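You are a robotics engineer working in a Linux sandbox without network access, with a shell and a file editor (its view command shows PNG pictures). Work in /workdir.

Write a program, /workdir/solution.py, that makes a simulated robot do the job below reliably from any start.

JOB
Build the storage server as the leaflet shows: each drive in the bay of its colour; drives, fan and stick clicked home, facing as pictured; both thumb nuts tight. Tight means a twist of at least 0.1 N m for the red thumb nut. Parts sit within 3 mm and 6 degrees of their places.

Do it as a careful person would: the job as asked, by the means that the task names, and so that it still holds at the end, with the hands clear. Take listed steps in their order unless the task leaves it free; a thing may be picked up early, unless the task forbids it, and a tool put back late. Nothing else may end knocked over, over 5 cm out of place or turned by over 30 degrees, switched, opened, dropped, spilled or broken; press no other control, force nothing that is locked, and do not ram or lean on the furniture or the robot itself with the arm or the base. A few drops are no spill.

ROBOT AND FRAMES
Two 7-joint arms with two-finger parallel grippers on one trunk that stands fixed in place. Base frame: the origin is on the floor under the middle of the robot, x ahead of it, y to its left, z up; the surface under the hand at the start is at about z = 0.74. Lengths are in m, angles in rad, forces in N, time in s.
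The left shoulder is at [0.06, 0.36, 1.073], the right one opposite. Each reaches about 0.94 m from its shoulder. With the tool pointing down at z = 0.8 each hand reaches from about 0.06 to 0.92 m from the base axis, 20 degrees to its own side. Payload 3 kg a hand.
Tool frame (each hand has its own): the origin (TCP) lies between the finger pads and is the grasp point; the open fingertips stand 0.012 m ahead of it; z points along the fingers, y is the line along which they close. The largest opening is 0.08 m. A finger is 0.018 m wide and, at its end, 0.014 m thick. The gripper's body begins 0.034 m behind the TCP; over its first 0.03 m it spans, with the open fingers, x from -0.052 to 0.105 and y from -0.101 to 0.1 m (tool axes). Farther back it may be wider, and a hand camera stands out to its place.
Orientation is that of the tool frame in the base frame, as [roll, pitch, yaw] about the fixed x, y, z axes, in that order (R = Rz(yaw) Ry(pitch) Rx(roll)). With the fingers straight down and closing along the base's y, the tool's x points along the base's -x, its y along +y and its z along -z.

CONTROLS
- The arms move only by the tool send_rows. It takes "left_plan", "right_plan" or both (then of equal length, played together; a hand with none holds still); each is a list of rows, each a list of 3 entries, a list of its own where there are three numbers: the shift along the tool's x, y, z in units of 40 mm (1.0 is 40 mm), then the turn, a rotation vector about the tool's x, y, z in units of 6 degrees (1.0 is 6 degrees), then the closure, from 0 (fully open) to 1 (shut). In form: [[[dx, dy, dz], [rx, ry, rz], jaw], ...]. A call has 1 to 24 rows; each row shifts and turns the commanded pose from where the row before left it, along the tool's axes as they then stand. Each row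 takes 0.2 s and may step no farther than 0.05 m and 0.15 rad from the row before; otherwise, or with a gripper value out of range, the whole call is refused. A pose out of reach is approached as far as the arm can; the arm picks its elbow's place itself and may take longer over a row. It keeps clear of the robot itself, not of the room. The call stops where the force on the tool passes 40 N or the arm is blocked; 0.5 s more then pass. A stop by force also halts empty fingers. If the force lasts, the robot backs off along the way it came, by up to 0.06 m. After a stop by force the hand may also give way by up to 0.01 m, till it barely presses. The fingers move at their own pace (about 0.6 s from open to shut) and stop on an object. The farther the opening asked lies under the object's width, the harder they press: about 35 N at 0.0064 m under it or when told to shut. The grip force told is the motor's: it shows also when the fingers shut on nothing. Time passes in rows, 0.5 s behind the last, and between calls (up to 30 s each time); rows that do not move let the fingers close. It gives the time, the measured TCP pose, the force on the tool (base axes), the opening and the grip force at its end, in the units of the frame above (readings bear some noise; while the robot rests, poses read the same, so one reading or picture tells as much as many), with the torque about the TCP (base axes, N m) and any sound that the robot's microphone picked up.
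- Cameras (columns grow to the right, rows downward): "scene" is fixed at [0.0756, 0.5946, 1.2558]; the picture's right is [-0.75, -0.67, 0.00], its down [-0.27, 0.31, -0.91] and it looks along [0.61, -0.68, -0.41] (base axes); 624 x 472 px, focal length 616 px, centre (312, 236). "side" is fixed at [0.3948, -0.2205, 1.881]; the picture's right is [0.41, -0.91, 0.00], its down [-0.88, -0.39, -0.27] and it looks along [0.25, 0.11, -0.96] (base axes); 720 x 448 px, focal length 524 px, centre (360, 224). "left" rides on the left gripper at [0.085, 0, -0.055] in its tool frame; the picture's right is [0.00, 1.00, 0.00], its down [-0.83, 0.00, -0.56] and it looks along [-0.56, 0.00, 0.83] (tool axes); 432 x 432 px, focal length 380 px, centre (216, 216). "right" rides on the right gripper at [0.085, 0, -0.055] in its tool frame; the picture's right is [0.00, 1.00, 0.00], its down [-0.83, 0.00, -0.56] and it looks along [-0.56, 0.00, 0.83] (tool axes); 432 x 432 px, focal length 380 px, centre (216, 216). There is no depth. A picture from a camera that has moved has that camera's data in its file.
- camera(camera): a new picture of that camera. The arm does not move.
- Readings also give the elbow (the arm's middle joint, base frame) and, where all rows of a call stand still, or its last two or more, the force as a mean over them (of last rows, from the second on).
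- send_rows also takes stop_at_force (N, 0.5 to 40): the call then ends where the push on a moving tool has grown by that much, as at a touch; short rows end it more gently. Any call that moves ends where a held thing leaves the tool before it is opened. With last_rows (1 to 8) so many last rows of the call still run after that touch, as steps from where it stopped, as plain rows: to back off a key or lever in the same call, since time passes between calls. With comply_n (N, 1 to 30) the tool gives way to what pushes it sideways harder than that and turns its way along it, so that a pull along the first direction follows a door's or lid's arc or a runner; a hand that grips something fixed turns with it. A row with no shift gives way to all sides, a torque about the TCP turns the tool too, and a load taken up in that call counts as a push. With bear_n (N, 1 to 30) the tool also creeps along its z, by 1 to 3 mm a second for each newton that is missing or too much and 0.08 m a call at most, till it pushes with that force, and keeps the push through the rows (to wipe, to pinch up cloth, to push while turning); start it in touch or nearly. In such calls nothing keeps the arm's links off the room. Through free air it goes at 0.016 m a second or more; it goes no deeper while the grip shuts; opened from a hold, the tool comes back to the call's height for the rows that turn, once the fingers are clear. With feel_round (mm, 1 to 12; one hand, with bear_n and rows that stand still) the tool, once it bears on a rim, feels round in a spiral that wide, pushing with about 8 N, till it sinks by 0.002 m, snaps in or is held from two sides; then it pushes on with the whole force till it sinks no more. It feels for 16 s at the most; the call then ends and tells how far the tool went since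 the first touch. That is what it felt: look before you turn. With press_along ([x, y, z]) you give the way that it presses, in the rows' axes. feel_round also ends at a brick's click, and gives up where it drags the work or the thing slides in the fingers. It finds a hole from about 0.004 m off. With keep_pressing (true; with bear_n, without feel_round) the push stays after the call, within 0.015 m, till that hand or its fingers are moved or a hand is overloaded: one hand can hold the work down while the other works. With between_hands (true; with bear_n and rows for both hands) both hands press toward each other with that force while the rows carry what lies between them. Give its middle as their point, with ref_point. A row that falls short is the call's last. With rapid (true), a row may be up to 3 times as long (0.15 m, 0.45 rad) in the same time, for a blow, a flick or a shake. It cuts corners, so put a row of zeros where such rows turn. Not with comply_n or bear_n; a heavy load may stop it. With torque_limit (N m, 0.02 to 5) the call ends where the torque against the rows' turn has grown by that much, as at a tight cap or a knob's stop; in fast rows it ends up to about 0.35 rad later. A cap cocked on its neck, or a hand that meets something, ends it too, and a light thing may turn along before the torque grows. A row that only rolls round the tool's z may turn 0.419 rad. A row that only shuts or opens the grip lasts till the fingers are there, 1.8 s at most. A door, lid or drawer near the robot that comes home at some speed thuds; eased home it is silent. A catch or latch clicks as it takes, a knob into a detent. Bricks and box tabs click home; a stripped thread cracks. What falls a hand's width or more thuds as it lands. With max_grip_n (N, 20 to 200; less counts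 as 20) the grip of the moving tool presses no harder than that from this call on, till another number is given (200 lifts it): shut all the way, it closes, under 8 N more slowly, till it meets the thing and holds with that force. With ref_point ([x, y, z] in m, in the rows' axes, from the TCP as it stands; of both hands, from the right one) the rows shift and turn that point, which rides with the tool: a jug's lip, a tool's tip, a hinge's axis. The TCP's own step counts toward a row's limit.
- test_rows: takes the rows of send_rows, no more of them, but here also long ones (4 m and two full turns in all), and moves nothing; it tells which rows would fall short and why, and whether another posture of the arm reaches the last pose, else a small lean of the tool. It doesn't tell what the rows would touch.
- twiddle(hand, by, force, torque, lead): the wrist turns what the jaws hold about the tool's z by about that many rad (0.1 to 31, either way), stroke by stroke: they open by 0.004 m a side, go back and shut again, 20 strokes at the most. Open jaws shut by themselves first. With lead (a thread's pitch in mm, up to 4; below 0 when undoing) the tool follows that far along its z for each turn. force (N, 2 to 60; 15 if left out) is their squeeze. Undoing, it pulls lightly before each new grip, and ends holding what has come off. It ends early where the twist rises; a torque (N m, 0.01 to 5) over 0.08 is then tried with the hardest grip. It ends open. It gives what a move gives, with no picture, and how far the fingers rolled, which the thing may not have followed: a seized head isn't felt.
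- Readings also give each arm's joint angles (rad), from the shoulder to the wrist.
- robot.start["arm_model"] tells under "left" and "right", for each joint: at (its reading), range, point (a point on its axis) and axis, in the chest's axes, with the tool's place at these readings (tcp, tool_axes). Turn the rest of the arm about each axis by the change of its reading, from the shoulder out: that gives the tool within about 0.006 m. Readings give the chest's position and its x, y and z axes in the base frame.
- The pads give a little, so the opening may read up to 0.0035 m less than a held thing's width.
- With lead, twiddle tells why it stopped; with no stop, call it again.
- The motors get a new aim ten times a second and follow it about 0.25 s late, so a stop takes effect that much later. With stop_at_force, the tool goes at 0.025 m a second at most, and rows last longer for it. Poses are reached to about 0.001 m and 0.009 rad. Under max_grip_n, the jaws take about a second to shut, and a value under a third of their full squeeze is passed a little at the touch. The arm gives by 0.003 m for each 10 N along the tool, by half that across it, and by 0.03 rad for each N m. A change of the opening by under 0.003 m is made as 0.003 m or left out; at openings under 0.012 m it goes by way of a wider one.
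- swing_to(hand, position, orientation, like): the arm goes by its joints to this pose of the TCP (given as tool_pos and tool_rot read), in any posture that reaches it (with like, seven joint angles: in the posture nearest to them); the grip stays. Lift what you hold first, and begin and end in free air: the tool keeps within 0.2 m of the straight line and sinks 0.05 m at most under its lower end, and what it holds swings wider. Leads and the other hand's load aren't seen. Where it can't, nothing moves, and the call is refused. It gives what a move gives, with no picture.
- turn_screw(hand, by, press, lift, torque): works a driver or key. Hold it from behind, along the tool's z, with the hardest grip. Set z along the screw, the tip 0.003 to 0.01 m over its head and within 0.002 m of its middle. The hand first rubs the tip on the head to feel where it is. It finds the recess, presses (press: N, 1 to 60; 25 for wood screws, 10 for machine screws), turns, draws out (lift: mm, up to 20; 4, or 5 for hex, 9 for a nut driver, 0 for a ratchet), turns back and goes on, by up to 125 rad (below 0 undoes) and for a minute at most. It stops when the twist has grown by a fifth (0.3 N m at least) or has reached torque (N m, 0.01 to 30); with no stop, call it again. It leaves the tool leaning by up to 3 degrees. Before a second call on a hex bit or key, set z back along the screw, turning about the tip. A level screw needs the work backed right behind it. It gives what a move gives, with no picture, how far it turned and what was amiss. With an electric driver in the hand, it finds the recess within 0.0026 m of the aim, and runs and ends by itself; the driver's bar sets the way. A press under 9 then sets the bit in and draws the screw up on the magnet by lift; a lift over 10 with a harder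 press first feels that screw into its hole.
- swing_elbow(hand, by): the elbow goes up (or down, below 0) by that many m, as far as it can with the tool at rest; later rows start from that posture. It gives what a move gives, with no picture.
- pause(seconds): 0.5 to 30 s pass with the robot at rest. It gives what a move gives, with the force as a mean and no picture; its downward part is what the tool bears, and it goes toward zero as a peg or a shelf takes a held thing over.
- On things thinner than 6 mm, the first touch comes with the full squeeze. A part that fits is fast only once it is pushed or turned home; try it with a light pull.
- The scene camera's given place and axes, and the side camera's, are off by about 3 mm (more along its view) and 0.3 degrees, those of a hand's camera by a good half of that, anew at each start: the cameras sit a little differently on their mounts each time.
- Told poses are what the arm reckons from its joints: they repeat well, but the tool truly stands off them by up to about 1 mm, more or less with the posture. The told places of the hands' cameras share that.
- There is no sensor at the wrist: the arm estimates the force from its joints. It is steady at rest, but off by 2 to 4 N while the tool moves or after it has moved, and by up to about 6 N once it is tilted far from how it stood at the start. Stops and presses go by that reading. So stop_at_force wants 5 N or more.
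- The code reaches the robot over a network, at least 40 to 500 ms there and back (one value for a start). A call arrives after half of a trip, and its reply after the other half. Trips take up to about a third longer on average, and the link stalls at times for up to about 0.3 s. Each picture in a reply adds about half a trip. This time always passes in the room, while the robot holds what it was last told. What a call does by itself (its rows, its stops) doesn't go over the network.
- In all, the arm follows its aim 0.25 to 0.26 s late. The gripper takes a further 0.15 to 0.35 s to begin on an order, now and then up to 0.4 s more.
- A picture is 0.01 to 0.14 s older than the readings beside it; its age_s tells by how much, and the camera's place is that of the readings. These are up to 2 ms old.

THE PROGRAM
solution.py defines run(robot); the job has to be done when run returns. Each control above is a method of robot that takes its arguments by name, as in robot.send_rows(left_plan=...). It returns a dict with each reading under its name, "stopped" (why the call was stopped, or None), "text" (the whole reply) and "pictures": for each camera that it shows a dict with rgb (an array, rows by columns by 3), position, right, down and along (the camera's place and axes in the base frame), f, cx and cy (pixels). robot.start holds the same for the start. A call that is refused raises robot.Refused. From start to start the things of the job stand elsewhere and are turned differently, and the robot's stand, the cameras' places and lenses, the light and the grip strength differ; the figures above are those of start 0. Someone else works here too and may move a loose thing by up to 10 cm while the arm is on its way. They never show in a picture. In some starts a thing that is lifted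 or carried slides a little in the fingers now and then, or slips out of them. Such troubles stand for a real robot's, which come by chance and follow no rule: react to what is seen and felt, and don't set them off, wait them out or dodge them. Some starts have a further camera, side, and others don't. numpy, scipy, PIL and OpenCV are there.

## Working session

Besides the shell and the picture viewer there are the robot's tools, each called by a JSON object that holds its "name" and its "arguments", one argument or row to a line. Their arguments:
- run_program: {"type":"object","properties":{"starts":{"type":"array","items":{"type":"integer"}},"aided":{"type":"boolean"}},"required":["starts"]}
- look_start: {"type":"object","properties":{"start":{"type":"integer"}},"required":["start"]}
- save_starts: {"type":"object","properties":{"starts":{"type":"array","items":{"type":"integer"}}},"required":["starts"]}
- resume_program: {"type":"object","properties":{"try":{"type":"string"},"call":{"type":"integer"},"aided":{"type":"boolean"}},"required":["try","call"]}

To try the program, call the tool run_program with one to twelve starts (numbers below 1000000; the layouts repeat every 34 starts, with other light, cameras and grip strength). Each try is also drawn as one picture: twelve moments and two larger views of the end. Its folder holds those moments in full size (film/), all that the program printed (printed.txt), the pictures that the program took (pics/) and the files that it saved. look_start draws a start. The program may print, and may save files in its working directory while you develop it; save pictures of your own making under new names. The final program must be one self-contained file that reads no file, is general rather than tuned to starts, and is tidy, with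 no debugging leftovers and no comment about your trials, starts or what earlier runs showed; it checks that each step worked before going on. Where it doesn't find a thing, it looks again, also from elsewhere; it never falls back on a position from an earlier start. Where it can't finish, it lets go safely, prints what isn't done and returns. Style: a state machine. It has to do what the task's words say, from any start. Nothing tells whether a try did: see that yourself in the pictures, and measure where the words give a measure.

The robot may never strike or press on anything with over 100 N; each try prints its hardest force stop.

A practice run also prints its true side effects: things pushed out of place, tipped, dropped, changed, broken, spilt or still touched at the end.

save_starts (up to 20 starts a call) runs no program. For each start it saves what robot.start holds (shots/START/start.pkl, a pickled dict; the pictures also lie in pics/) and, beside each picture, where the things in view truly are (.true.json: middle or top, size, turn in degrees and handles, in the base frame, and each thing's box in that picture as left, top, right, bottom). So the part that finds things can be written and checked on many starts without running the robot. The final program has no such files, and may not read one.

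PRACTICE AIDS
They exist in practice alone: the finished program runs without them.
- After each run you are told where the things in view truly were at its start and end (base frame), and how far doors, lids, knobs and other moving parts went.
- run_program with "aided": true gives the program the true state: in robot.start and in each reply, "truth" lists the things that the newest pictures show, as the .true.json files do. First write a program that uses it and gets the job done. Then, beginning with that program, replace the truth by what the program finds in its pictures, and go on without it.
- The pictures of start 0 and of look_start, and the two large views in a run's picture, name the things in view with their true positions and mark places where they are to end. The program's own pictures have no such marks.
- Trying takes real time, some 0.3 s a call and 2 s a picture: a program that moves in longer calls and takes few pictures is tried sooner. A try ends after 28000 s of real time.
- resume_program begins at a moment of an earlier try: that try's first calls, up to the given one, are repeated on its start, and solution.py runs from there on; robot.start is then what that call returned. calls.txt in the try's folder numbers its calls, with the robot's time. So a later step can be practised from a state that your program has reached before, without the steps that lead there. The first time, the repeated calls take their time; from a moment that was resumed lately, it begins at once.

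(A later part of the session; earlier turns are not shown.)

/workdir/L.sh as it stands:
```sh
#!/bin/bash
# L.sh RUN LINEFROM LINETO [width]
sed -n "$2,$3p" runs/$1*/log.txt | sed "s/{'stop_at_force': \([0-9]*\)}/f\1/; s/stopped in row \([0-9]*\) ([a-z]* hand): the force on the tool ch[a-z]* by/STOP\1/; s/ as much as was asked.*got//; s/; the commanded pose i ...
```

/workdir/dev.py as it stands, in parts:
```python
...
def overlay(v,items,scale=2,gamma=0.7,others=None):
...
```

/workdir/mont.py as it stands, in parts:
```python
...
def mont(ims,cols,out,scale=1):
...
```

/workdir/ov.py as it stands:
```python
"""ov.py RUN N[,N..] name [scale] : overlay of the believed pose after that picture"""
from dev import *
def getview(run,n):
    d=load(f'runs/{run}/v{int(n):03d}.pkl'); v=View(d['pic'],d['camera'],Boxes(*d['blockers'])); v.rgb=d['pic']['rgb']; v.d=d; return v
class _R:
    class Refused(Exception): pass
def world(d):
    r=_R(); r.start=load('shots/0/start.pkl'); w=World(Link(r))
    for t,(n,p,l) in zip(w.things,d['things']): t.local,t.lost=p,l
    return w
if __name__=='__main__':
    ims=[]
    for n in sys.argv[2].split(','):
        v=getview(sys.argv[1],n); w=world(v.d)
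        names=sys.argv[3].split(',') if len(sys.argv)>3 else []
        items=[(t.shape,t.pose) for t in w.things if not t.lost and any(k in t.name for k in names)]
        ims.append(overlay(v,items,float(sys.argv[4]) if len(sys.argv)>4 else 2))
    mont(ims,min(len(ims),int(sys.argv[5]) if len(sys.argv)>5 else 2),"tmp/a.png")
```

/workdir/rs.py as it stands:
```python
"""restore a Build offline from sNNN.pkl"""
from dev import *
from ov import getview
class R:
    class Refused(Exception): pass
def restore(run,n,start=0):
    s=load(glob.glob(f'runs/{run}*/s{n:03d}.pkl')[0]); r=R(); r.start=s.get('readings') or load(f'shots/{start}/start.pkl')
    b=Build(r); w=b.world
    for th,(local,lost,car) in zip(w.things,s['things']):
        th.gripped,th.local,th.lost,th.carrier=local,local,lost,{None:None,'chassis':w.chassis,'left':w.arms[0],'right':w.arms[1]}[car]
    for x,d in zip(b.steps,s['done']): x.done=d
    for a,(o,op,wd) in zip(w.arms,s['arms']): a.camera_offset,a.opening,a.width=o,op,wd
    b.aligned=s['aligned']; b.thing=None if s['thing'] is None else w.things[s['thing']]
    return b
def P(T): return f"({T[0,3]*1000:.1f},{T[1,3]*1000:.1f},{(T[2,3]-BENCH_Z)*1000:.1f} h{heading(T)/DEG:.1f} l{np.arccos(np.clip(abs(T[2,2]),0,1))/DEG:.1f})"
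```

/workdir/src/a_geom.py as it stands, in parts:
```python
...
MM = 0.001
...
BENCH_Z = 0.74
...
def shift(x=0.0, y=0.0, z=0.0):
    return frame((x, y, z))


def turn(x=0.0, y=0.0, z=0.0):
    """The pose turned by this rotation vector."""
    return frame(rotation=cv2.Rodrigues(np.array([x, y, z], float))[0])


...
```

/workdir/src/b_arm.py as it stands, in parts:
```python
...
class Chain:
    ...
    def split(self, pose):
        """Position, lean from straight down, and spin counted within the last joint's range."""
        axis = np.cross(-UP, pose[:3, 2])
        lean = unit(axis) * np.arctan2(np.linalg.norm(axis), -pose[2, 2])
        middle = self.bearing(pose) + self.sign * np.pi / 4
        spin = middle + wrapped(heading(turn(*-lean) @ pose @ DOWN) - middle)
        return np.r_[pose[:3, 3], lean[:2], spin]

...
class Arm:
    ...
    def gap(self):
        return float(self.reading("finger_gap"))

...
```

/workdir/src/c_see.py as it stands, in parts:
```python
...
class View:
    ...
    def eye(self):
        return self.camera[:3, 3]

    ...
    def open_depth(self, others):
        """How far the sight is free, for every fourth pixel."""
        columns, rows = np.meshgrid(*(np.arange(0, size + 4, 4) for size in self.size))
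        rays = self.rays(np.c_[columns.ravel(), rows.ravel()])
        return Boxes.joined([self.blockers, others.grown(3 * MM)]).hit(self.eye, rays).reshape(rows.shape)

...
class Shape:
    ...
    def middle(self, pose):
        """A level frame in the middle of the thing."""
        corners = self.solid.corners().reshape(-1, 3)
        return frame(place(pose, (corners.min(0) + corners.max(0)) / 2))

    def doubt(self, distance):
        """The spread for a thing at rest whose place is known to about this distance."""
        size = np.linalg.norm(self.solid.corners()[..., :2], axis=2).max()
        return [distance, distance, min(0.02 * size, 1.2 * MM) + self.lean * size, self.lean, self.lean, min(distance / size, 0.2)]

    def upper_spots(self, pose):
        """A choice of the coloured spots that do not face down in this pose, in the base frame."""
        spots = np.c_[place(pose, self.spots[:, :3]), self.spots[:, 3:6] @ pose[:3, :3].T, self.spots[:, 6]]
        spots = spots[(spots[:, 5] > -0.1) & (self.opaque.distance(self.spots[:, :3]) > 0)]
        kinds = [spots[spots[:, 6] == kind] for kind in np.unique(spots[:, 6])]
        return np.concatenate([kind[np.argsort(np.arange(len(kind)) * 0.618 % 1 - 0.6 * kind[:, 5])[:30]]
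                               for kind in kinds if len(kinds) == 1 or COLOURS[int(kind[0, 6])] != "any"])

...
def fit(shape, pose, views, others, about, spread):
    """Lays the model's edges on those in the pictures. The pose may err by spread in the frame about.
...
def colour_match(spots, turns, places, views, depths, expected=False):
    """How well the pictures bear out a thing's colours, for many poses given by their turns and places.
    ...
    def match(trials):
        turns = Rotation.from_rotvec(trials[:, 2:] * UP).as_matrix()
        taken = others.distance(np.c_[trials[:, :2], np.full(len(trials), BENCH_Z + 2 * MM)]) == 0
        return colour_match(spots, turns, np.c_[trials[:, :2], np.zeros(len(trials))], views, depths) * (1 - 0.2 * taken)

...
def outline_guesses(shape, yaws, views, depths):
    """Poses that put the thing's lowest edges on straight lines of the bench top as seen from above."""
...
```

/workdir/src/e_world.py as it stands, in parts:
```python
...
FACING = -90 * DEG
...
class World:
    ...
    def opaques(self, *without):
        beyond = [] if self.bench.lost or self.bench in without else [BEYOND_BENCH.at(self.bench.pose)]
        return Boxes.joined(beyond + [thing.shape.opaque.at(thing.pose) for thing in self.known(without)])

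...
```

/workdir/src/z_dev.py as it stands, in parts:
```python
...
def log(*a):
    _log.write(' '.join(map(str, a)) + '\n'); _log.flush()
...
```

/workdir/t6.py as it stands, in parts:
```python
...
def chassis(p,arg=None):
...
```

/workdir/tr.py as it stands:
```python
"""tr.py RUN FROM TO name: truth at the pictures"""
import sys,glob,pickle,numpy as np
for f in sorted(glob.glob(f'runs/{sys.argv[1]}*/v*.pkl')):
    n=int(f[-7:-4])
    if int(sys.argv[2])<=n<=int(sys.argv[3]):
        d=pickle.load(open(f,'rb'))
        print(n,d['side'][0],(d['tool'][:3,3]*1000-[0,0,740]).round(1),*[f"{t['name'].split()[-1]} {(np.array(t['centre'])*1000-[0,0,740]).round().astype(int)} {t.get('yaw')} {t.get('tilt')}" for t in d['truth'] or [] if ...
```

View /workdir/tmp/a.png

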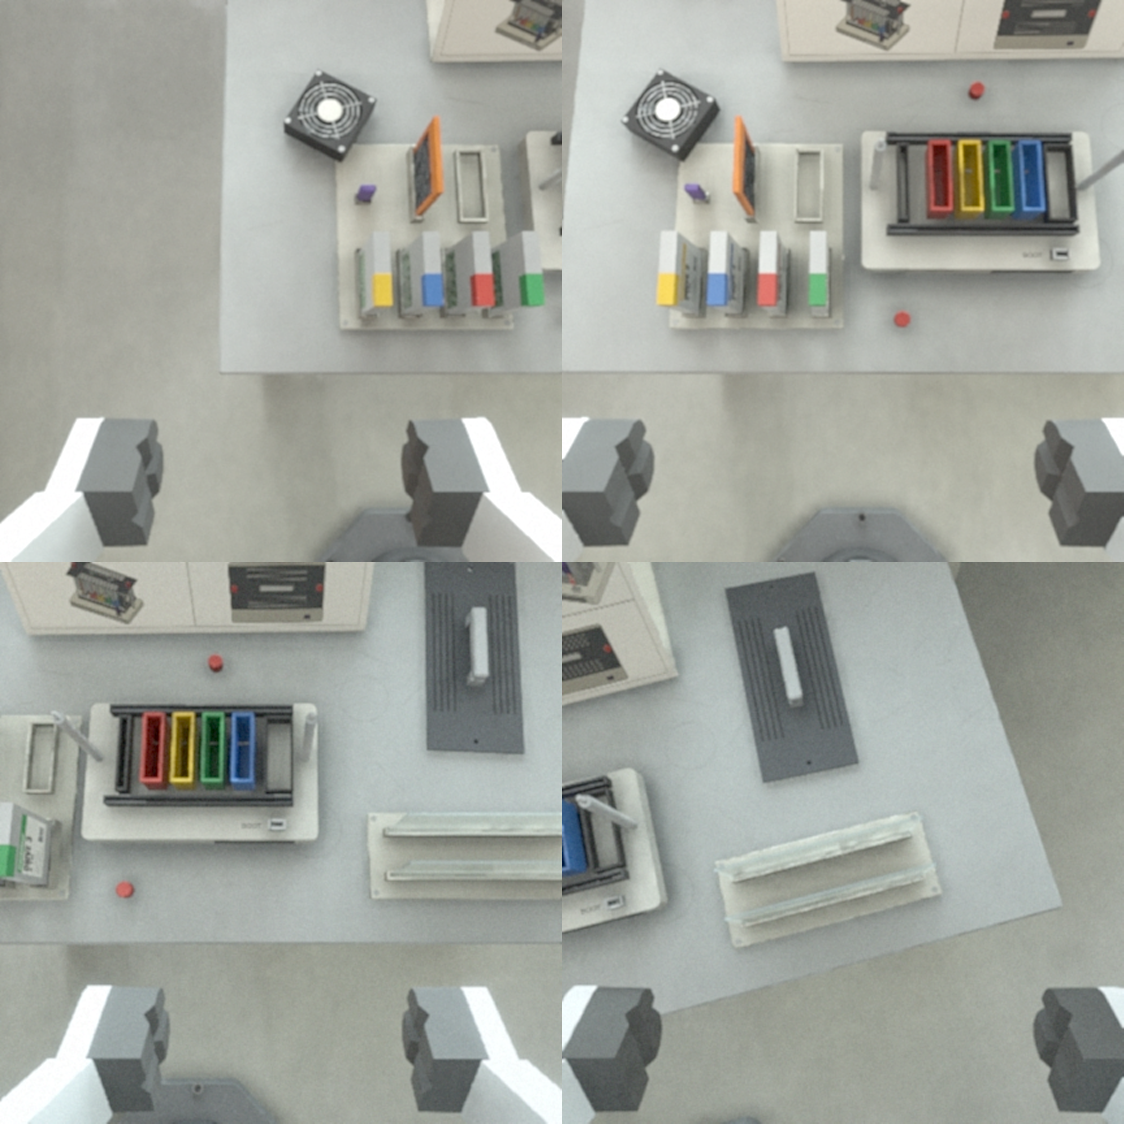

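```bash
cd /workdir && cat lay.py | head -20; ls runs; for d in runs/0[123]*; do echo -n "$(basename $d):$(ls $d/v*.pkl 2>/dev/null | head -4 | xargs -n1 basename 2>/dev/null| tr -d 'v.pkl' | tr '\n' ',') "; done
```

```text
import json,glob,pickle,os
import numpy as np
def things(s):
    T={}
    for f in sorted(glob.glob(f'shots/{s}/pics/*.true.json')):
        for t in json.load(open(f))['things']:
            T[(t['name'],tuple(t['centre']))]=t
    return list(T.values())
if __name__=='__main__':
  for s in range(34):
    T=things(s)
    g=lambda n:[t for t in T if t['name']==n]
    o=np.array(g('blue taped drive')[0]['centre'])[:2]-[0.61,0.208]
    f=lambda n:' '.join(f"({t['centre'][0]:.3f},{t['centre'][1]:.3f},{t['yaw']:.0f}"+(f",t{t['tilt']}" if n=='server fan' else '')+")" for t in g(n))
    print(s,o.round(3),'ch',f('server chassis'),'fan',f('server fan'),'lid',f('server lid'),'nut',f('red thumb nut'),'leaf',f('leaflet'), [ (t['name'][0]+str(int(t['yaw']))) for t in sorted([t for t in T if 'drive' in t['name']],key=lambda t:t['centre'][1])])
003_start11
004_start11
005_start11
006_start6
007_start13
008_start7
009_start11
010_start11
011_start0
011_start1
011_start12
011_start15
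011_start16
011_start17
011_start2
011_start20
011_start30
011_start4
011_start5
011_start8
012_start6
013_start7
014_start7
015_start28
016_start0
017_start0
018_start9
019_start9
020_start9
021_start9
022_start9
023_start9
024_start9
025_start9
026_start9
027_start9
028_start9
029_start9
030_start34
030_start40
030_start46
030_start58
031_start25
032_start25
033_start71
033_start73
033_start83
033_start84
033_start85
033_start88
033_start89
033_start90
033_start91
033_start93
033_start96
033_start99
010_start11: 011_start0: 011_start1: 011_start12: 011_start15: 011_start16: 011_start17: 011_start2: 011_start20: 011_start30: 011_start4: 011_start5: 011_start8: 012_start6: 013_start7:004,006,011,017, 014_start7:004,006,011,013, 015_start28:004,006,011,013, 016_start0:004,006,011,013, 017_start0:027,029,033,046, 018_start9:004,006,011,013, 019_start9:131,133,139,141, 020_start9:130,132,137,139, 021_start9:130,132,140,142, 022_start9:130,132,140,142, 023_start9:171,173,179,181, 024_start9:130,132,140,142, 025_start9:199,201,205,207, 026_start9:186,188,193,195, 027_start9:204,206,211,213, 028_start9: 029_start9: 030_start34:004,006,011,013, 030_start40:004,006,011,013, 030_start46:004,006,011,013, 030_start58:004,006,011,013, 031_start25:004,006,011,013, 032_start25:015,020,022,028, 033_start71:004,006,011,013, 033_start73:004,006,011,013, 033_start83:004,006,011,013, 033_start84:004,006,011,013, 033_start85:004,006,011,013, 033_start88:004,006,011,013, 033_start89:004,006,011,013, 033_start90:004,006,011,013, 033_start91:004,006,011,013, 033_start93:004,006,011,013, 033_start96:004,006,011,013, 033_start99:004,006,011,013, 
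```

```bash
cd /workdir && cat > t32.py <<'E'
from rs import *
from ov import world
for s in (73,99):
    run=f'033_start{s}'
    ns=sorted(int(f[-7:-4]) for f in glob.glob(f'runs/{run}/v*.pkl'))[:4]
    views=[getview(run,n) for n in ns]; w=world(views[0].d)
    for t in w.things: t.lost=True
    th=w.bench; others=w.opaques(th); depths=[v.open_depth(others) for v in views]
    for g in outline_guesses(th.shape,th.yaws,views,depths)+[shift(0.561,-0.15,BENCH_Z)@turn(z=FACING)]:
        lk=colour_match(th.shape.upper_spots(g), np.eye(3)[None], np.zeros((1, 3)), views, depths, False)[0]
        p,sh=fit(th.shape,g,views,others,th.shape.middle(g),th.shape.doubt(5*MM))
        print(s,P(g),round(lk,2),P(p),round(sh,2))
E
python t32.py
```

```text
73 (565.0,-150.0,0.0 h-90.0 l0.0) 0.62 (563.3,-149.3,-1.8 h-90.2 l0.1) 0.8
73 (610.0,-150.0,0.0 h-90.0 l0.0) 0.6 (610.6,-149.3,-1.7 h-90.2 l0.1) 0.57
73 (632.5,-147.5,0.0 h-90.5 l0.0) 0.66 (631.6,-149.5,-1.9 h-90.1 l0.1) 0.47
73 (677.5,-150.0,0.0 h-89.5 l0.0) 0.75 (680.6,-150.5,-2.4 h-89.7 l0.1) 0.53
73 (707.5,-152.5,0.0 h-89.5 l0.0) 0.79 (709.4,-150.5,-2.3 h-89.7 l0.0) 0.49
73 (561.0,-150.0,0.0 h-90.0 l0.0) 0.62 (563.3,-149.3,-1.8 h-90.2 l0.1) 0.8
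99 (565.0,-150.0,0.0 h-90.0 l0.0) 0.57 (563.5,-148.6,-0.2 h-90.0 l0.0) 0.85
99 (610.0,-150.0,0.0 h-90.0 l0.0) 0.56 (610.5,-148.6,-0.1 h-90.1 l0.0) 0.58
99 (670.0,-147.5,0.0 h-90.5 l0.0) 0.66 (673.8,-148.4,-0.1 h-90.1 l0.1) 0.46
99 (560.0,-20.0,0.0 h-90.0 l0.0) 0.72 (563.6,-21.0,-1.7 h-90.0 l0.0) 0.52
99 (530.0,-147.5,0.0 h-90.5 l0.0) 0.69 (528.7,-148.6,-0.2 h-90.0 l0.0) 0.39
99 (561.0,-150.0,0.0 h-90.0 l0.0) 0.62 (563.5,-148.6,-0.2 h-90.0 l0.0) 0.85
```

```bash
cd /workdir && for s in 89 83 90 91; do echo == $s; n=$(grep -n "thumb nut slipped\|slipped" runs/033_start$s/log.txt | head -1 | cut -d: -f1); grep -n "TROUBLE" runs/033_start$s/log.txt | cut -c1-100 | head -8; done
```

```text
== 89
46:TROUBLE not found: leaflet
74:TROUBLE not found: leaflet
146:TROUBLE the right hand did not arrive: stopped in row 17 (right hand): the held thing left the t
305:TROUBLE the jaws did not get round the fan
319:TROUBLE the jaws did not get round the fan
333:TROUBLE the jaws did not get round the fan
533:TROUBLE no way to take the thumb nut
536:TROUBLE no way to take the thumb nut
== 83
109:TROUBLE the thumb nut slipped out
381:TROUBLE the right hand met something on its way down
392:TROUBLE the right hand met something on its way down
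408:TROUBLE the side panel did not go in
419:TROUBLE the right hand met something on its way down
429:TROUBLE the right hand met something on its way down
439:TROUBLE the right hand met something on its way down
456:TROUBLE the side panel did not go in
== 90
60:TROUBLE the jaws did not get round the fan
75:TROUBLE the jaws did not get round the fan
90:TROUBLE the jaws did not get round the fan
540:TROUBLE the right hand did not arrive: stopped in row 10 (right hand): the held thing left the t
571:TROUBLE not found: thumb nut
599:TROUBLE not found: thumb nut
627:TROUBLE not found: thumb nut
655:TROUBLE not found: thumb nut
== 91
62:TROUBLE the right hand did not arrive: stopped in row 6 (right hand): the held thing left the too
93:TROUBLE not found: thumb nut
121:TROUBLE not found: thumb nut
149:TROUBLE not found: thumb nut
177:TROUBLE not found: thumb nut
205:TROUBLE not found: thumb nut
233:TROUBLE not found: thumb nut
261:TROUBLE not found: thumb nut
```

```bash
cd /workdir && ./L.sh 033_start89 130 152 200; echo; ./L.sh 033_start83 88 112 200; echo; ./L.sh 033_start90 524 542 200; echo; ./L.sh 033_start91 46 64 200; grep -h -o "gap1[5-9]\.[0-9]/[0-9]*" runs/033_start{71,99,85,96}/log.txt | sort | uniq -c | sort -rn | head
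```

```text
 locate chassis True [0.69] (667.8,-74.0,0.6 h-89.5 l0.2) d[-5.8 -0.5 1.9][0. -0.1 0.1]
CHOOSE 
 plan thumb nut relay right cost6.41 tool(892.9,-115.5,16.7 h15.0 l30.0) goal(646.8,-561.3,0.0 h0.0 l0.0) 
PICK thumb nut
 #86 t241 r 23 p[893. -115. 189.6] F[-0.6 -0.1 0.1] gap37.2/0 
 locate thumb nut True [0.76] (891.5,-118.1,0.0 h-90.0 l0.0) d[2.6 -1.4 -0. ][-0. -0. 0.]
 #88 t248 r 14 f10 p[891.9 -117.2 57.5] F[-1.1 -0.8 0.8] gap37.2/0 
 locate thumb nut True [0.74] (891.5,-116.9,0.0 h-90.0 l0.0) d[-1.2 -0. -0. ][-0. 0. -0.]
 #90 t251 r 6 f10 p[891.4 -116.9 16.1] F[-0.6 -0.7 -0.3] gap37.2/0 
 #91 t252 r 2 p[891.6 -116.9 16.3] F[-0.7 -1. 0. ] gap17.3/18 
 #92 t256 r 14 p[891.3 -116.8 191.4] F[0.2 -2. -0.3] gap17.3/18 
PLACE thumb nut
 #93 t259 r 24 p[813.9 -258.7 191.2] F[0.9 -0.6 -1. ] gap10.3/0 heard: thud | stopped in row 17 (right hand): the held thing left the tool
TROUBLE the right hand did not arrive: stopped in row 17 (right hand): the held thing left the tool
RECOVER thumb nut
 #94 t261 r 2 p[813.8 -258.2 191.4] F[0.8 -0.1 -1.6] gap21.4/0 
CHOOSE 
SURVEY 
 #95 t266 r 23 p[449.5 -500.1 379.4] F[0.4 -0.8 -0.3] gap21.4/0 
 #96 t272 l 24 p[510.6 373.2 431.8] F[-0.8 0.9 -1.2] gap79.7/0 

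 #46 t132 l 2 p[703. 297.8 68.5] F[-0.4 1.6 0.3] gap29.0/0 
 #47 t135 l 11 p[701.9 298.7 183.8] F[1.1 0.7 -2.1] gap29.0/0 
 locate fan True [0.82] (702.9,338.5,41.0 h0.4 l89.3) d[0.1 0.8 -0.8][0.5 0.1 -0.3]
CHOOSE 
 plan thumb nut relay left cost0.92 tool(683.5,-7.8,13.5 h75.0 l0.0) goal(553.2,267.9,0.0 h0.0 l0.0) 
PICK thumb nut
 #49 t140 l 12 p[683. -7.9 188.7] F[1.1 0.8 -0.4] gap37.9/0 
 locate thumb nut True [0.84] (684.4,-8.6,0.0 h-90.0 l0.0) d[0.9 0.9 0. ][0. 0. -0.]
 #51 t147 l 14 f10 p[683.3 -8.1 53.4] F[-0.1 -0.4 -0.6] gap37.9/0 
 locate thumb nut True [0.84] (684.3,-9.3,0.0 h-90.0 l0.0) d[0.7 -0.1 -0. ][-0. -0. 0.]
 #53 t149 l 6 f10 p[683.3 -9.3 14. ] F[1.7 1. -1.5] gap37.9/0 
 #54 t151 l 2 p[683.3 -9.3 13.9] F[1.7 0.9 -1.6] gap17.5/18 
 #55 t154 l 14 p[682.7 -9.5 188.1] F[1.3 -0.5 -2.2] gap17.5/18 
PLACE thumb nut
 #56 t158 l 16 p[552.3 267.3 188.5] F[2.2 -0.5 -0.7] gap17.5/18 
 gauge thumb nut 0.54 (553.3,267.0,174.5 h0.1 l0.0) d[0.4 -0.2 0. ][0.1 0.6 0. ]
 #58 t161 l 17 f8 p[552.4 269.3 130.5] F[1.3 0.6 -0.9] gap10.1/0 heard: thud | stopped in row 8 (left hand): the held thing left the tool
TROUBLE the thumb nut slipped out
RECOVER thumb nut
 #59 t163 l 2 p[552.4 269.2 130.7] F[1.3 0.6 -0.9] gap22.1/0 
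 #60 t165 l 8 p[552.1 269.3 186.5] F[0. 0.1 -1.9] gap22.1/0 

CHECK thumb nut
CHOOSE 
 plan thumb nut seat right cost0.79 tool(604.9,-562.7,13.6 h135.1 l0.0) goal(666.9,36.2,137.3 h-29.6 l0.1) 
PICK thumb nut
 #325 t1085 r 19 p[605.8 -562.3 187.3] F[1.5 1. 0.4] gap38.0/0 
 locate thumb nut True [0.79] (605.3,-562.2,0.1 h-89.9 l0.0) d[-0.5 0.4 -0. ][-0. -0. -0.]
 #327 t1092 r 14 f10 p[605.3 -562.9 53.9] F[-0.9 -1.4 0.7] gap38.0/0 
 locate thumb nut True [0.8] (605.3,-563.1,0.1 h-89.9 l0.0) d[0.9 0.1 -0. ][0. -0. -0.]
 #329 t1096 r 6 f10 p[605.8 -562.6 13.2] F[1. -0.2 -0.3] gap38.0/0 
 #330 t1097 r 2 p[605.7 -562.6 13.3] F[1.1 -0.2 -0.1] gap17.5/23 
 #331 t1101 r 14 p[606.5 -563.3 188.6] F[1. 0.3 0.1] gap17.5/23 
PLACE thumb nut
 #332 t1103 r 24 p[626.7 -352.9 228.1] F[3.2 -3.4 -0.5] gap9.9/0 heard: thud, thud, thud, thud | stopped in row 10 (right hand): the held thing left the tool
TROUBLE the right hand did not arrive: stopped in row 10 (right hand): the held thing left the tool
RECOVER thumb nut
 #333 t1105 r 2 p[626.8 -352.7 228. ] F[2.5 -3.5 -0.8] gap22.0/0 heard: thud, thud, thud, thud

CHOOSE 
 plan thumb nut relay right cost0.71 tool(654.7,-225.3,13.5 h-135.0 l0.0) goal(784.1,-410.7,0.0 h-90.0 l0.0) 
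PICK thumb nut
 #25 t86 l 24 p[545.6 422.8 409. ] F[-0.1 2.4 -0.1] gap80.2/0 
 #26 t90 l 12 p[449.3 500.5 379.8] F[0.3 0.8 0.9] gap80.2/0 
 #27 t93 r 14 p[655.6 -224.9 187.8] F[0. 0.1 0.6] gap37.6/0 
 locate thumb nut True [0.82] (656.4,-228.7,0.0 h-90.0 l0.0) d[3.4 1.7 0. ][-0. 0. -0.]
 #29 t99 r 14 f10 p[656.2 -229.1 52.9] F[1.4 0.4 1.6] gap37.6/0 
 locate thumb nut True [0.82] (656.4,-228.1,0.0 h-90.0 l0.1) d[-0.7 -0. 0. ][0. 0.1 -0. ]
 #31 t102 r 6 f10 p[656.7 -227.3 12.8] F[0.1 0.5 2.6] gap37.6/0 
 #32 t104 r 2 p[656.6 -227.3 12.8] F[0. 0.5 2.6] gap17.1/22 
 #33 t107 r 14 p[656.6 -227.6 188.4] F[-0.1 -0.2 -0.4] gap17.1/23 
PLACE thumb nut
 #34 t109 r 8 p[749.5 -360.6 188.3] F[0.2 0.2 0.3] gap9.1/0 heard: thud | stopped in row 6 (right hand): the held thing left the tool
TROUBLE the right hand did not arrive: stopped in row 6 (right hand): the held thing left the tool
RECOVER thumb nut
 #35 t110 r 2 p[749.7 -360.2 188.4] F[-0.8 0.7 0.4] gap21.3/0 heard: thud, thud
     12 gap17.2/29
     11 gap17.2/25
     10 gap17.0/25
      6 gap17.9/37
      6 gap17.0/35
      6 gap17.0/26
      6 gap16.0/26
      5 gap18.2/31
      5 gap17.3/32
      5 gap17.3/24
```

```bash
cd /workdir && cat > t33.py <<'E'
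import glob,re
for d in sorted(glob.glob('runs/03[03]_*')):
    L=open(d+'/log.txt').read().split('\n'); out=[]; name=None; prev=0
    for l in L:
        m=re.match(r'(PICK|HAND_OVER) (.*)',l)
        if m: name=m.group(2).split()[-1][:3]; got=False; continue
        if re.match(r'(SLIDE|PRESS|TAMP|SCREW|SURVEY)',l): name=None
        m=re.search(r'#\d+ t\d+ ([lr]) .*gap([\d.]+)/(\d+)',l)
        if m and name and not got and int(m.group(3))>8: out.append(f"{name}{m.group(1)}{m.group(3)}"); got=True
        if 'left the tool' in l: out.append('!!')
    print(d[9:],' '.join(out))
E
python t33.py; python tr.py 033_start83 54 80 nut | head -8
```

```text
start34 dril18 drir19 dril19 dril18 fanl22 fanl22 fanr23 filr18 panr24 panr23 lidr18 nutr17 nutl20 stil18
start40 nutl28 dril29 dril29 dril30 dril29 fanl11 fanl35 fanl35 fanr35 filr25 !! !! fill36 panr36 panl27 lidr29 nutl26 nutl27 nutl28 stil31 !! !!
start46 dril30 !! !! dril30 dril30 dril30 dril30 fanl37 fanl37 fanr38 filr30 panr38
start58 dril24 dril31 dril25 dril25 fanl30 fanl29 fanr31 filr22 !! !! fill31 panr31 panr31 lidl22 nutr23 nutl22 stil25
start71 nutl29 nutr30 dril33 dril32 dril32 dril32 fanl37 fanl36 fanr38 fill39 panl28 panr39 lidl28 nutr29 nutl27 stil31
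start73 drir34 drir34
start83 fanr23 fanr23 nutl18 !! drir19 dril19 drir18 dril20 fanl24 fanl24 filr19 panr24
start84 dril24 dril25 dril25
start85 nutl25 nutr27 drir29 drir29 dril31 drir29 fanl34 fanl34 fanr35 filr26 panr36 panr36 lidr29 nutr25 nutl25 stil30
start88 nutr26 drir24 dril25 dril24 dril25 fanl30 fanl30 fanr31
start89 nutl18 nutr18 !! !! dril22 dril20 dril21 dril21 fanl26 fanl25 fanr26 filr20 panl18 panr26 lidr21
start90 fanr24 fanr29 fanr29 nutr27 nutr22 dril25 dril25 dril25 dril25 fanl27 filr25 panl24 panr31 lidr25 nutr23 nutr23 !! !!
start91 nutr22 !! !!
start93 fanl40 fanl40
start96 fanl41 fanl42 nutl32 nutl35 dril36 dril35 dril35 dril35 fanr44 filr32 panl33 panl32 lidl32 nutl32 nutl33 stil37
start99 nutr25 nutr25 drir27 drir26 dril26 dril27 fanl32 fanl32 fanr33 filr22 panr33 panr33 lidr27 nutr24 nutr23 stil25
57 l [553.1 267.1 188.4] nut [551 268 182] 102.0 0 nut [ 670 -370    7] -161.0 0
63 l [548.6 300.6 461.4] nut [534 199   7] -94.0 180 nut [ 670 -370    7] -161.0 0
65 l [547.7  38.2 462.5] nut [534 199   7] -94.0 180 nut [ 670 -370    7] -161.0 0
70 r [ 548.1 -199.8  462.1] nut [534 199   7] -94.0 180 nut [ 670 -370    7] -161.0 0
72 r [ 577.8 -414.2  461. ] nut [534 199   7] -94.0 180 nut [ 670 -370    7] -161.0 0
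75 r [ 752.8 -176.   186.3] nut [534 199   7] -94.0 180 nut [ 670 -370    7] -161.0 0
77 r [ 754.7 -175.7   98.6] nut [534 199   7] -94.0 180 nut [ 670 -370    7] -161.0 0
```

```bash
cd /workdir && grep -n TROUBLE runs/033_start84/log.txt | cut -c1-150 | head; n=$(grep -n "could not rise" runs/033_start84/log.txt | head -1 | cut -d: -f1); ./L.sh 033_start84 $((n-28)) $((n+6)) 190
```

```text
64:TROUBLE the chassis stuck: stopped in row 13 (right hand): the force on the tool passed its limit at 40 N (the readings are from after the stop); t
226:TROUBLE the left hand could not rise: stopped in row 2 (left hand): the force on the tool passed its limit at 40 N (the readings are from after th
264:TROUBLE not found: yellow drive
292:TROUBLE not found: yellow drive
320:TROUBLE not found: yellow drive
348:TROUBLE not found: yellow drive
376:TROUBLE not found: yellow drive
404:TROUBLE not found: yellow drive
432:TROUBLE not found: yellow drive
CHOOSE 
 plan yellow drive seat left cost0.04 tool(658.3,255.4,90.4 h90.2 l1.0) goal(665.5,-64.3,28.9 h-85.9 l0.2) 
PICK yellow drive
 #124 t328 l 12 p[656.6 253.9 188.8] F[-0.1 -1.3 0. ] gap80.1/0 
 locate yellow drive True [0.75] (659.3,256.2,4.2 h-89.7 l1.1) d[0.6 1.6 -0.2][0.5 0.2 0.1]
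 #126 t332 l 7 f10 p[659.9 254. 129.7] F[0.5 -1.1 -0.4] gap80.1/0 
 locate yellow drive True [0.74] (660.5,258.9,4.7 h-89.4 l2.0) d[-2.8 1.2 0.4][0.6 0.8 0.3]
 #128 t336 l 6 f10 p[660.3 254.7 90.6] F[-1.2 -1. 1.2] gap80.1/0 
 #129 t337 l 2 p[660.1 254.5 90.6] F[-0.4 -1.4 1.3] gap70.3/25 
 #130 t341 l 14 p[660.2 254.4 261.5] F[0. -1.6 -1.3] gap70.3/26 
PLACE yellow drive
 #131 t344 l 12 p[665. -66. 259.4] F[-0.5 -0.5 -1.3] gap70.3/26 
 gauge yellow drive 0.66 (663.9,-67.4,174.2 h-87.0 l1.9) d[3.7 -1.2 -0. ][-0.6 -1.9 -0.8]
 refine chassis 0.67 (667.1,-80.7,1.5 h-86.0 l0.3) d[0.4 0.5 0.6][-0. -0. -0.1]
 #133 t350 l 12 f8 p[666. -64.9 155.3] F[0.6 -1.4 -0.2] gap70.3/25 
 gauge yellow drive 0.61 (664.7,-63.0,69.8 h-85.8 l0.0) d[-0.3 -0.1 -0. ][-0.1 0.1 0.2]
 refine chassis 0.67 (666.6,-80.4,1.1 h-85.9 l0.3) d[-0.4 -0.5 -0.3][0. -0. 0.]
 #135 t355 l 24 f9 p[666.9 -65.9 137.2] F[0.4 0.3 -1.6] gap70.0/25 STOP14
 #136 t360 l 24 f34 p[666.2 -64.8 118.1] F[-0.9 -2. 1.6] gap70.0/25 
 #137 t364 l 17 f34 p[667. -65.3 111.5] F[-3.2 0.5 19.5] gap70.3/26 
 #138 t367 l 9 f40 p[666.5 -64.4 98.4] F[0.6 -2.7 16.7] gap70.0/26 heard: snap
 #139 t370 l 2 p[666.5 -64.4 98.4] F[0.5 -1.9 1. ] gap74.2/0 
 #140 t371 l 10 p[665.8 -64.2 97.2] F[-0.5 -1. 0.5] gap74.2/0 stopped in row 2 (left hand): the force on the tool passed its limit at 40 N (the readings are from after the stop)
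TROUBLE the left hand could not rise: stopped in row 2 (left hand): the force on the tool passed its limit at 40 N (the readings are from after the stop)
RECOVER yellow drive
 #141 t373 l 10 p[666.1 -64. 187.4] F[1.1 -2. 0. ] gap74.2/0 
CHOOSE 
 plan yellow drive seat right cost0.41 tool(666.2,-63.7,98.3 h-86.2 l0.0) goal(665.5,-64.3,29.1 h-85.9 l0.3) 
PICK yellow drive
 #142 t379 l 23 p[449.8 499.9 379. ] F[1.5 -1.8 1.2] gap74.2/0 
```

```bash
cd /workdir && cat > t34.py <<'E'
import glob,re
for d in sorted(glob.glob('runs/03[03]_*')):
    L=open(d+'/log.txt').read().split('\n'); out=[]; name=None
    for l in L:
        m=re.match(r'([A-Z_]{4,}) (.*)',l)
        if m: name=m.group(1)[:2]+(m.group(2).split() or [''])[-1][:3]
        m=re.search(r"#\d+ t\d+ ([lr]) .*force': (34|40)} p\[.* ([\d.]+) ?\] F\[.*?([-\d.]+) ?\]",l)
        if m and ('snap' in l or m.group(2)=='40'): out.append(f"{name}:{m.group(2)}@{float(m.group(3)):.0f}/{float(m.group(4)):.0f}{'' if 'snap' in l else 'X'}")
    print(d[9:],' '.join(out))
E
python t34.py; n=$(grep -n "did not click" runs/033_start88/log.txt | head -1 | cut -d: -f1); ./L.sh 033_start88 $((n-42)) $((n+3)) 170
```

```text
start34 PLdri:34@116/26 PLdri:34@107/20 PLdri:34@111/20 PLdri:40@102/20 PRfan:34@120/32 PLsti:40@52/12X PRsti:40@70/1X
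start40 PLdri:34@110/-1 PLdri:34@113/25 PLdri:34@114/-2 PLdri:34@116/0 PRfan:34@120/31
start46 PLdri:34@116/2 PLdri:34@116/2 PLdri:34@115/3 PLdri:34@116/3 PRfan:34@120/35
start58 PLdri:34@111/22 PLdri:34@116/3 PLdri:34@112/24 PLdri:34@112/-4 PRfan:34@120/34 PLsti:34@62/31
start71 PLdri:34@117/-2 PLdri:34@114/2 PLdri:34@116/28 PLdri:34@115/0 PRfan:34@121/5 PLsti:34@63/0
start73 PLdri:34@115/33
start83 PLdri:34@113/1 PLdri:40@99/18X PRdri:34@143/4 PLdri:34@115/-0 PLdri:40@104/21 PRfan:34@120/36
start84 PLdri:34@116/28 PLdri:34@112/-5 PLdri:40@98/17
start85 PLdri:34@116/-1 PLdri:34@116/-1 PLdri:34@116/6 PLdri:34@116/0 PRfan:34@120/29 PLsti:34@63/22
start88 PLdri:34@116/0 PLdri:34@114/27 PLdri:34@115/31 PLdri:34@110/24 PRfan:40@132/7X
start89 PLdri:34@113/25 PLdri:34@108/19 PLdri:34@112/25 PLdri:34@111/25 PRfan:34@120/32
start90 PLdri:34@116/0 PLdri:34@116/27 PLdri:34@112/29 PLdri:34@116/0 PRfan:34@120/32
start91 
start93 
start96 PLdri:34@116/0 PLdri:34@116/-0 PLdri:34@116/1 PLdri:34@115/2 PRfan:34@120/31 PLsti:34@63/27
start99 PLdri:34@116/30 PLdri:34@117/0 PLdri:34@116/29 PLdri:34@116/30 PRfan:34@120/33 PLsti:34@63/23
 gauge fan 0.79 (559.2,6.4,306.6 h69.5 l68.9) d[0.2 0.4 0.3][0.5 -0.4 0.2]
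 #124 t323 l 22 p[448.4 499. 378.8] F[-1.3 1. 0.6] gap80.1/0 
CHOOSE 
 plan fan seat right cost0.00 tool(603.3,-13.8,310.7 h179.6 l48.8) goal(616.7,-215.6,40.9 h-90.5 l0.1) via (600.0,-37.7,254.6 h-179.9 l37.7) tool(600.0,35.5,306.7 h-89.6 
HAND_OVER fan
 #125 t328 r 20 p[599.8 -35.2 302.9] F[-1.5 0.2 1. ] gap25.1/31 
 gauge fan 0.69 (600.1,-38.0,254.4 h-179.8 l37.9) d[-0.1 0.1 -0.1][0. 0.1 -0.1]
 #127 t333 l 24 p[602.1 83.7 342. ] F[-1. 0. 0.6] gap37.0/0 
 #129 t337 l 7 f8 p[599.4 35. 304.6] F[0. 0.6 0.9] gap37.0/0 
 #130 t338 l 2 p[599.3 35.3 304.8] F[-1. 1.4 1. ] gap24.4/28 
 #131 t339 r 2 p[600.1 -35.4 302.9] F[-1.8 -0.9 0.7] gap29.0/0 
 #132 t342 r 11 p[600.2 -99.5 351.4] F[-4. 2. 1.7] gap29.0/0 
 gauge fan 0.89 (599.7,-39.8,251.8 h-179.6 l36.8) d[-0. -1. 0.2][-0.5 -0.1 0.1]
 #134 t348 r 24 p[450. -500.4 379.8] F[-1.5 1.9 -1.1] gap29.0/0 
CHOOSE 
 plan fan seat left cost0.00 tool(599.3,33.9,304.6 h-89.5 l52.2) goal(616.7,-215.6,40.9 h-90.5 l0.1) 
PLACE fan
 #135 t353 l 24 p[594.8 -73.5 286.6] F[-0.4 -0.5 0.6] gap24.4/28 
 #136 t359 l 24 p[591.5 -182.7 267.6] F[-1. -0.6 0.9] gap24.4/28 
 #137 t361 l 7 p[589. -214. 262.9] F[-0.5 0.4 0.7] gap24.4/28 
 gauge fan 0.87 (617.3,-214.6,176.5 h-90.4 l0.0) d[0. 0.1 -0. ][0.2 -0. 0.1]
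 refine chassis 0.65 (617.8,-128.1,0.7 h-90.6 l0.2) d[-0.6 0.3 -0. ][-0.1 0.1 -0.1]
 #139 t367 l 13 f8 p[590.3 -214.8 137.1] F[0. 0.3 1.6] gap24.4/28 
 gauge fan 0.79 (616.4,-215.5,50.3 h-90.4 l0.0) d[-0.2 -0.1 -0. ][-0. 0.2 -0.1]
 refine chassis 0.64 (617.4,-128.7,0.5 h-90.7 l0.3) d[0.6 -0.4 -0.2][-0.1 -0.1 -0.1]
 #141 t370 l 9 f9 p[588.9 -214.9 127.7] F[-3.2 1.4 7.1] gap24.4/28 
 #142 t371 l 2 p[588.9 -214.8 127.6] F[-0.6 -0.6 1.4] gap29.5/0 
 #143 t374 l 9 p[589.6 -215.2 186. ] F[-0.3 0. 0.7] gap29.5/0 
PRESS fan
 #144 t380 l 24 p[491.7 283.8 321.8] F[0. 0.5 0.9] gap29.5/0 
 #145 t382 l 10 p[449.1 501.2 379.5] F[0.1 0.9 1. ] gap29.5/0 
 #146 t386 r 15 p[615.6 -214.9 185.7] F[-2.4 2.1 0.2] gap0.0/24 
 #147 t389 r 6 f8 p[616.6 -215.6 138.3] F[-0.8 0.6 0.9] gap0.0/24 
 #148 t394 r 24 f34 p[616.6 -215.1 130.7] F[-14.9 -3.1 29.1] gap0.0/24 
 #149 t396 r 12 f34 p[616.2 -214.2 131.7] F[-1.4 1.9 -0.5] gap9.0/5 stopped in row 5 (right hand): the force on the tool passed its limit at 43 N (the readings are from a
 #150 t399 r 16 f40 p[620.4 -215.1 131.8] F[-3. 0.5 6.8] gap0.0/0 stopped in row 12 (right hand): the force on the tool passed its limit at 44 N (the readings are from af
 #151 t401 r 8 p[619.6 -214.5 185.7] F[-1.4 -0.2 -1.6] gap0.0/0 
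TROUBLE the fan did not click home
RECOVER fan
CHOOSE 
DRAG fan
```

```bash
cd /workdir && python tr.py 033_start88 138 160 fan,chassis | head -6; python - <<'E'
from rs import *
v=getview('033_start88',140); 
from ov import world
w=world(v.d)
a=overlay(v,[(w.fan.shape,w.fan.pose),(w.chassis.shape,w.chassis.pose)],2)
fs=sorted(glob.glob('runs/033_start88/v1[5]*.pkl')); print(fs)
v2=getview('033_start88',int(fs[0][-7:-4]))
mont([a,overlay(v2,[],2)],2,'tmp/a.png')
E
```

```text
138 l [ 589.3 -214.2  262.8] chassis [ 604 -127   72] -91.0 0 fan [ 618 -214  217] -90.0 1
140 l [ 590.  -215.4  137. ] chassis [ 604 -127   72] -91.0 0 fan [ 618 -215   90] -90.0 0
157 r [ 625.5 -214.7  186.8] chassis [ 604 -127   72] -91.0 0 fan [ 612 -215   74] -91.0 11
['runs/033_start88/v157.pkl']
```

View /workdir/tmp/a.png

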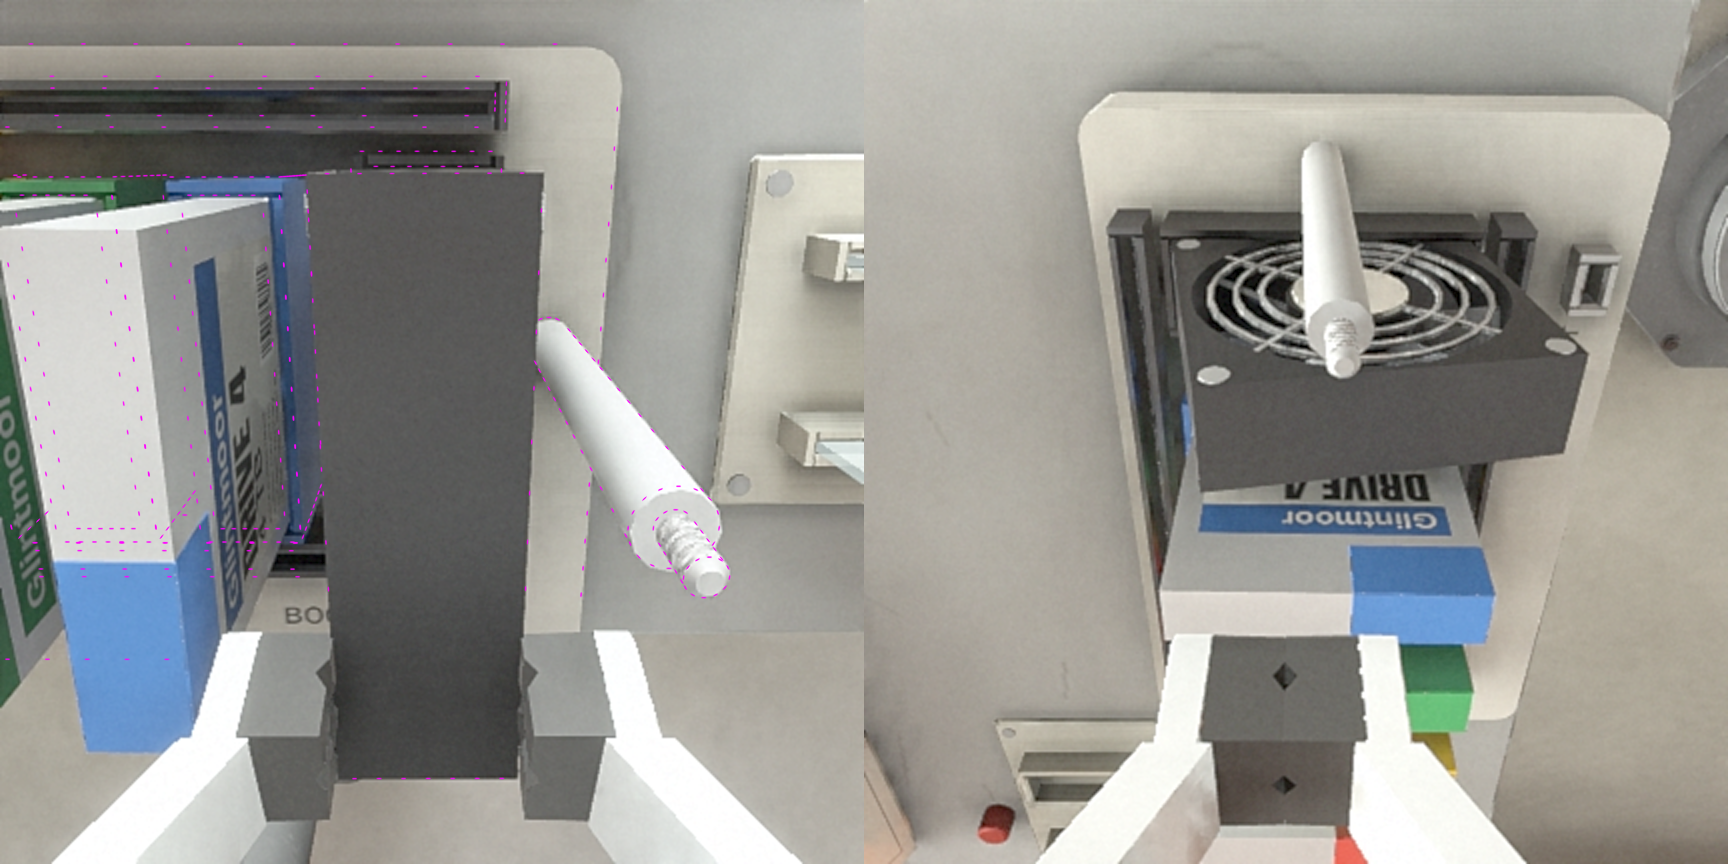

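```bash
cd /workdir && ./L.sh 033_start93 1 75 190 | cut -c1-190 | sed -n '2,20p;22,75p' | grep -v "^ #[0-9]* t[0-9]* [lr] [12][0-9] p" ; python tr.py 033_start93 1 20 chassis,fan,nut,lid | head -2
```

```text
 #5 t15 l 9 p[547.5 40. 460. ] F[-0.4 -1.4 -0.9] gap80.0/0 
 #12 t37 r 8 p[577.7 -414.6 461.3] F[0.4 1.5 0. ] gap80.0/0 
 locate bench True [0.0, 0.82] (562.2,-98.4,0.0 h-90.0 l0.0) d
 locate leaflet True [0.0, 0.76] (964.2,-79.9,4.5 h-89.0 l0.0) d
 locate chassis True [0.0, 0.7] (840.0,-80.9,2.4 h-85.3 l0.0) d
 locate lid True [0.0, 0.78] (861.1,-379.9,0.1 h-98.5 l0.0) d
 locate panel rack True [0.0, 0.81] (659.9,-368.1,0.2 h-90.0 l0.1) d
 locate blue drive True [0.0, 0.69] (659.5,209.0,4.0 h-90.0 l0.0) d
 locate green drive True [0.0, 0.71] (658.1,114.2,4.4 h-90.2 l0.7) d
 locate yellow drive True [0.0, 0.68] (660.0,254.1,4.4 h-90.0 l0.9) d
 locate red drive True [0.0, 0.71] (659.5,162.0,4.2 h-89.9 l0.2) d
 locate dust filter True [0.0, 0.61] (774.4,195.8,4.0 h-90.1 l0.1) d
 locate rack True [0.0, 0.7] (659.6,186.0,0.0 h-90.0 l0.0) d
 refine panel rack 0.74 (659.9,-368.1,0.3 h-90.0 l0.1) d[-0. 0. 0.2][0. 0.1 0. ]
 locate side panel True (635.5,-368.1,4.3 h-90.0 l0.1) d
 refine panel rack 0.74 (659.9,-368.1,0.5 h-90.0 l0.2) d[-0. 0. 0.1][0. 0.1 0. ]
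 locate side panel True (684.3,-368.1,4.5 h-90.0 l0.2) d
 locate fan True [0.0, 0.82] (674.6,-30.6,13.2 h-109.6 l89.6) d
 locate thumb nut True [0.0, 0.85] (645.8,-197.5,0.0 h-90.0 l0.0) d
 locate thumb nut True [0.0, 0.84] (654.1,24.6,0.0 h-90.0 l0.0) d
CHOOSE 
 plan fan relay left cost0.20 tool(646.3,-59.1,23.4 h45.2 l0.4) goalFalse via (585.7,34.5,265.6 h71.1 l48.4) tool(602.1,-13.6,310.8 h180.0 l48.4)
PICK fan
 locate fan True [0.85] (675.2,-32.1,13.7 h-121.8 l89.2) d[0.5 -1.4 0.6][-0.1 -0.4 0. ]
 #18 t76 l 13 f10 p[648.2 -59.4 63.5] F[-0.3 -1.1 0.2] gap80.0/0 
 locate fan True [0.86] (674.6,-32.5,13.1 h-128.7 l89.6) d[-0.5 0.1 0.7][-0. 0.3 0.1]
 #20 t79 l 8 f10 p[650. -65. 37.5] F[0.3 -0.3 -0.1] gap80.0/0 
 #21 t85 l 24 f25 p[644.9 -58.7 36.9] F[2.2 -2.6 5.8] gap79.8/0 
 #22 t87 l 9 f25 p[643.8 -57.8 22.6] F[0.4 -2.1 1.7] gap80.0/0 
 #23 t89 l 2 p[643.8 -57.7 22.6] F[0.5 -1.8 1.5] gap79.6/40 
HAND_OVER fan
 gauge fan 0.74 (584.9,35.2,265.4 h70.9 l48.5) d[0.2 -0.1 -0.4][-0.1 -0. 0. ]
 #29 t105 r 7 f8 p[602.4 -12.4 310.6] F[2.3 1.5 0.7] gap36.7/0 
 #30 t106 r 2 p[602.4 -12.5 310.6] F[2.3 1.3 0.8] gap25.0/35 
 #31 t108 l 2 p[597.3 13.6 298.2] F[1.9 0.7 -2.6] gap80.0/0 
 gauge fan 0.73 (585.9,35.8,264.8 h71.3 l47.7) d[-0. -0. 0.2][0. 0. -0.1]
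CHOOSE 
TROUBLE no way to move the fan
RECOVER fan
CHOOSE 
TROUBLE no way to move the fan
RECOVER fan
CHOOSE 
TROUBLE no way to move the fan
RECOVER fan
CHOOSE 
TROUBLE no way to move the fan
RECOVER fan
CHOOSE 
4 l [546.4 299.  461.9] chassis [827 -84  72] -85.0 0 lid [ 861 -382   14] -98.0 0 fan [648 -61  12] -135.0 90 nut [655  23   7] -16.0 0 nut [ 646 -200    7] -100.0 0
6 l [547.   40.4 460.2] chassis [827 -84  72] -85.0 0 lid [ 861 -382   14] -98.0 0 fan [648 -61  12] -135.0 90 nut [655  23   7] -16.0 0 nut [ 646 -200    7] -100.0 0
```

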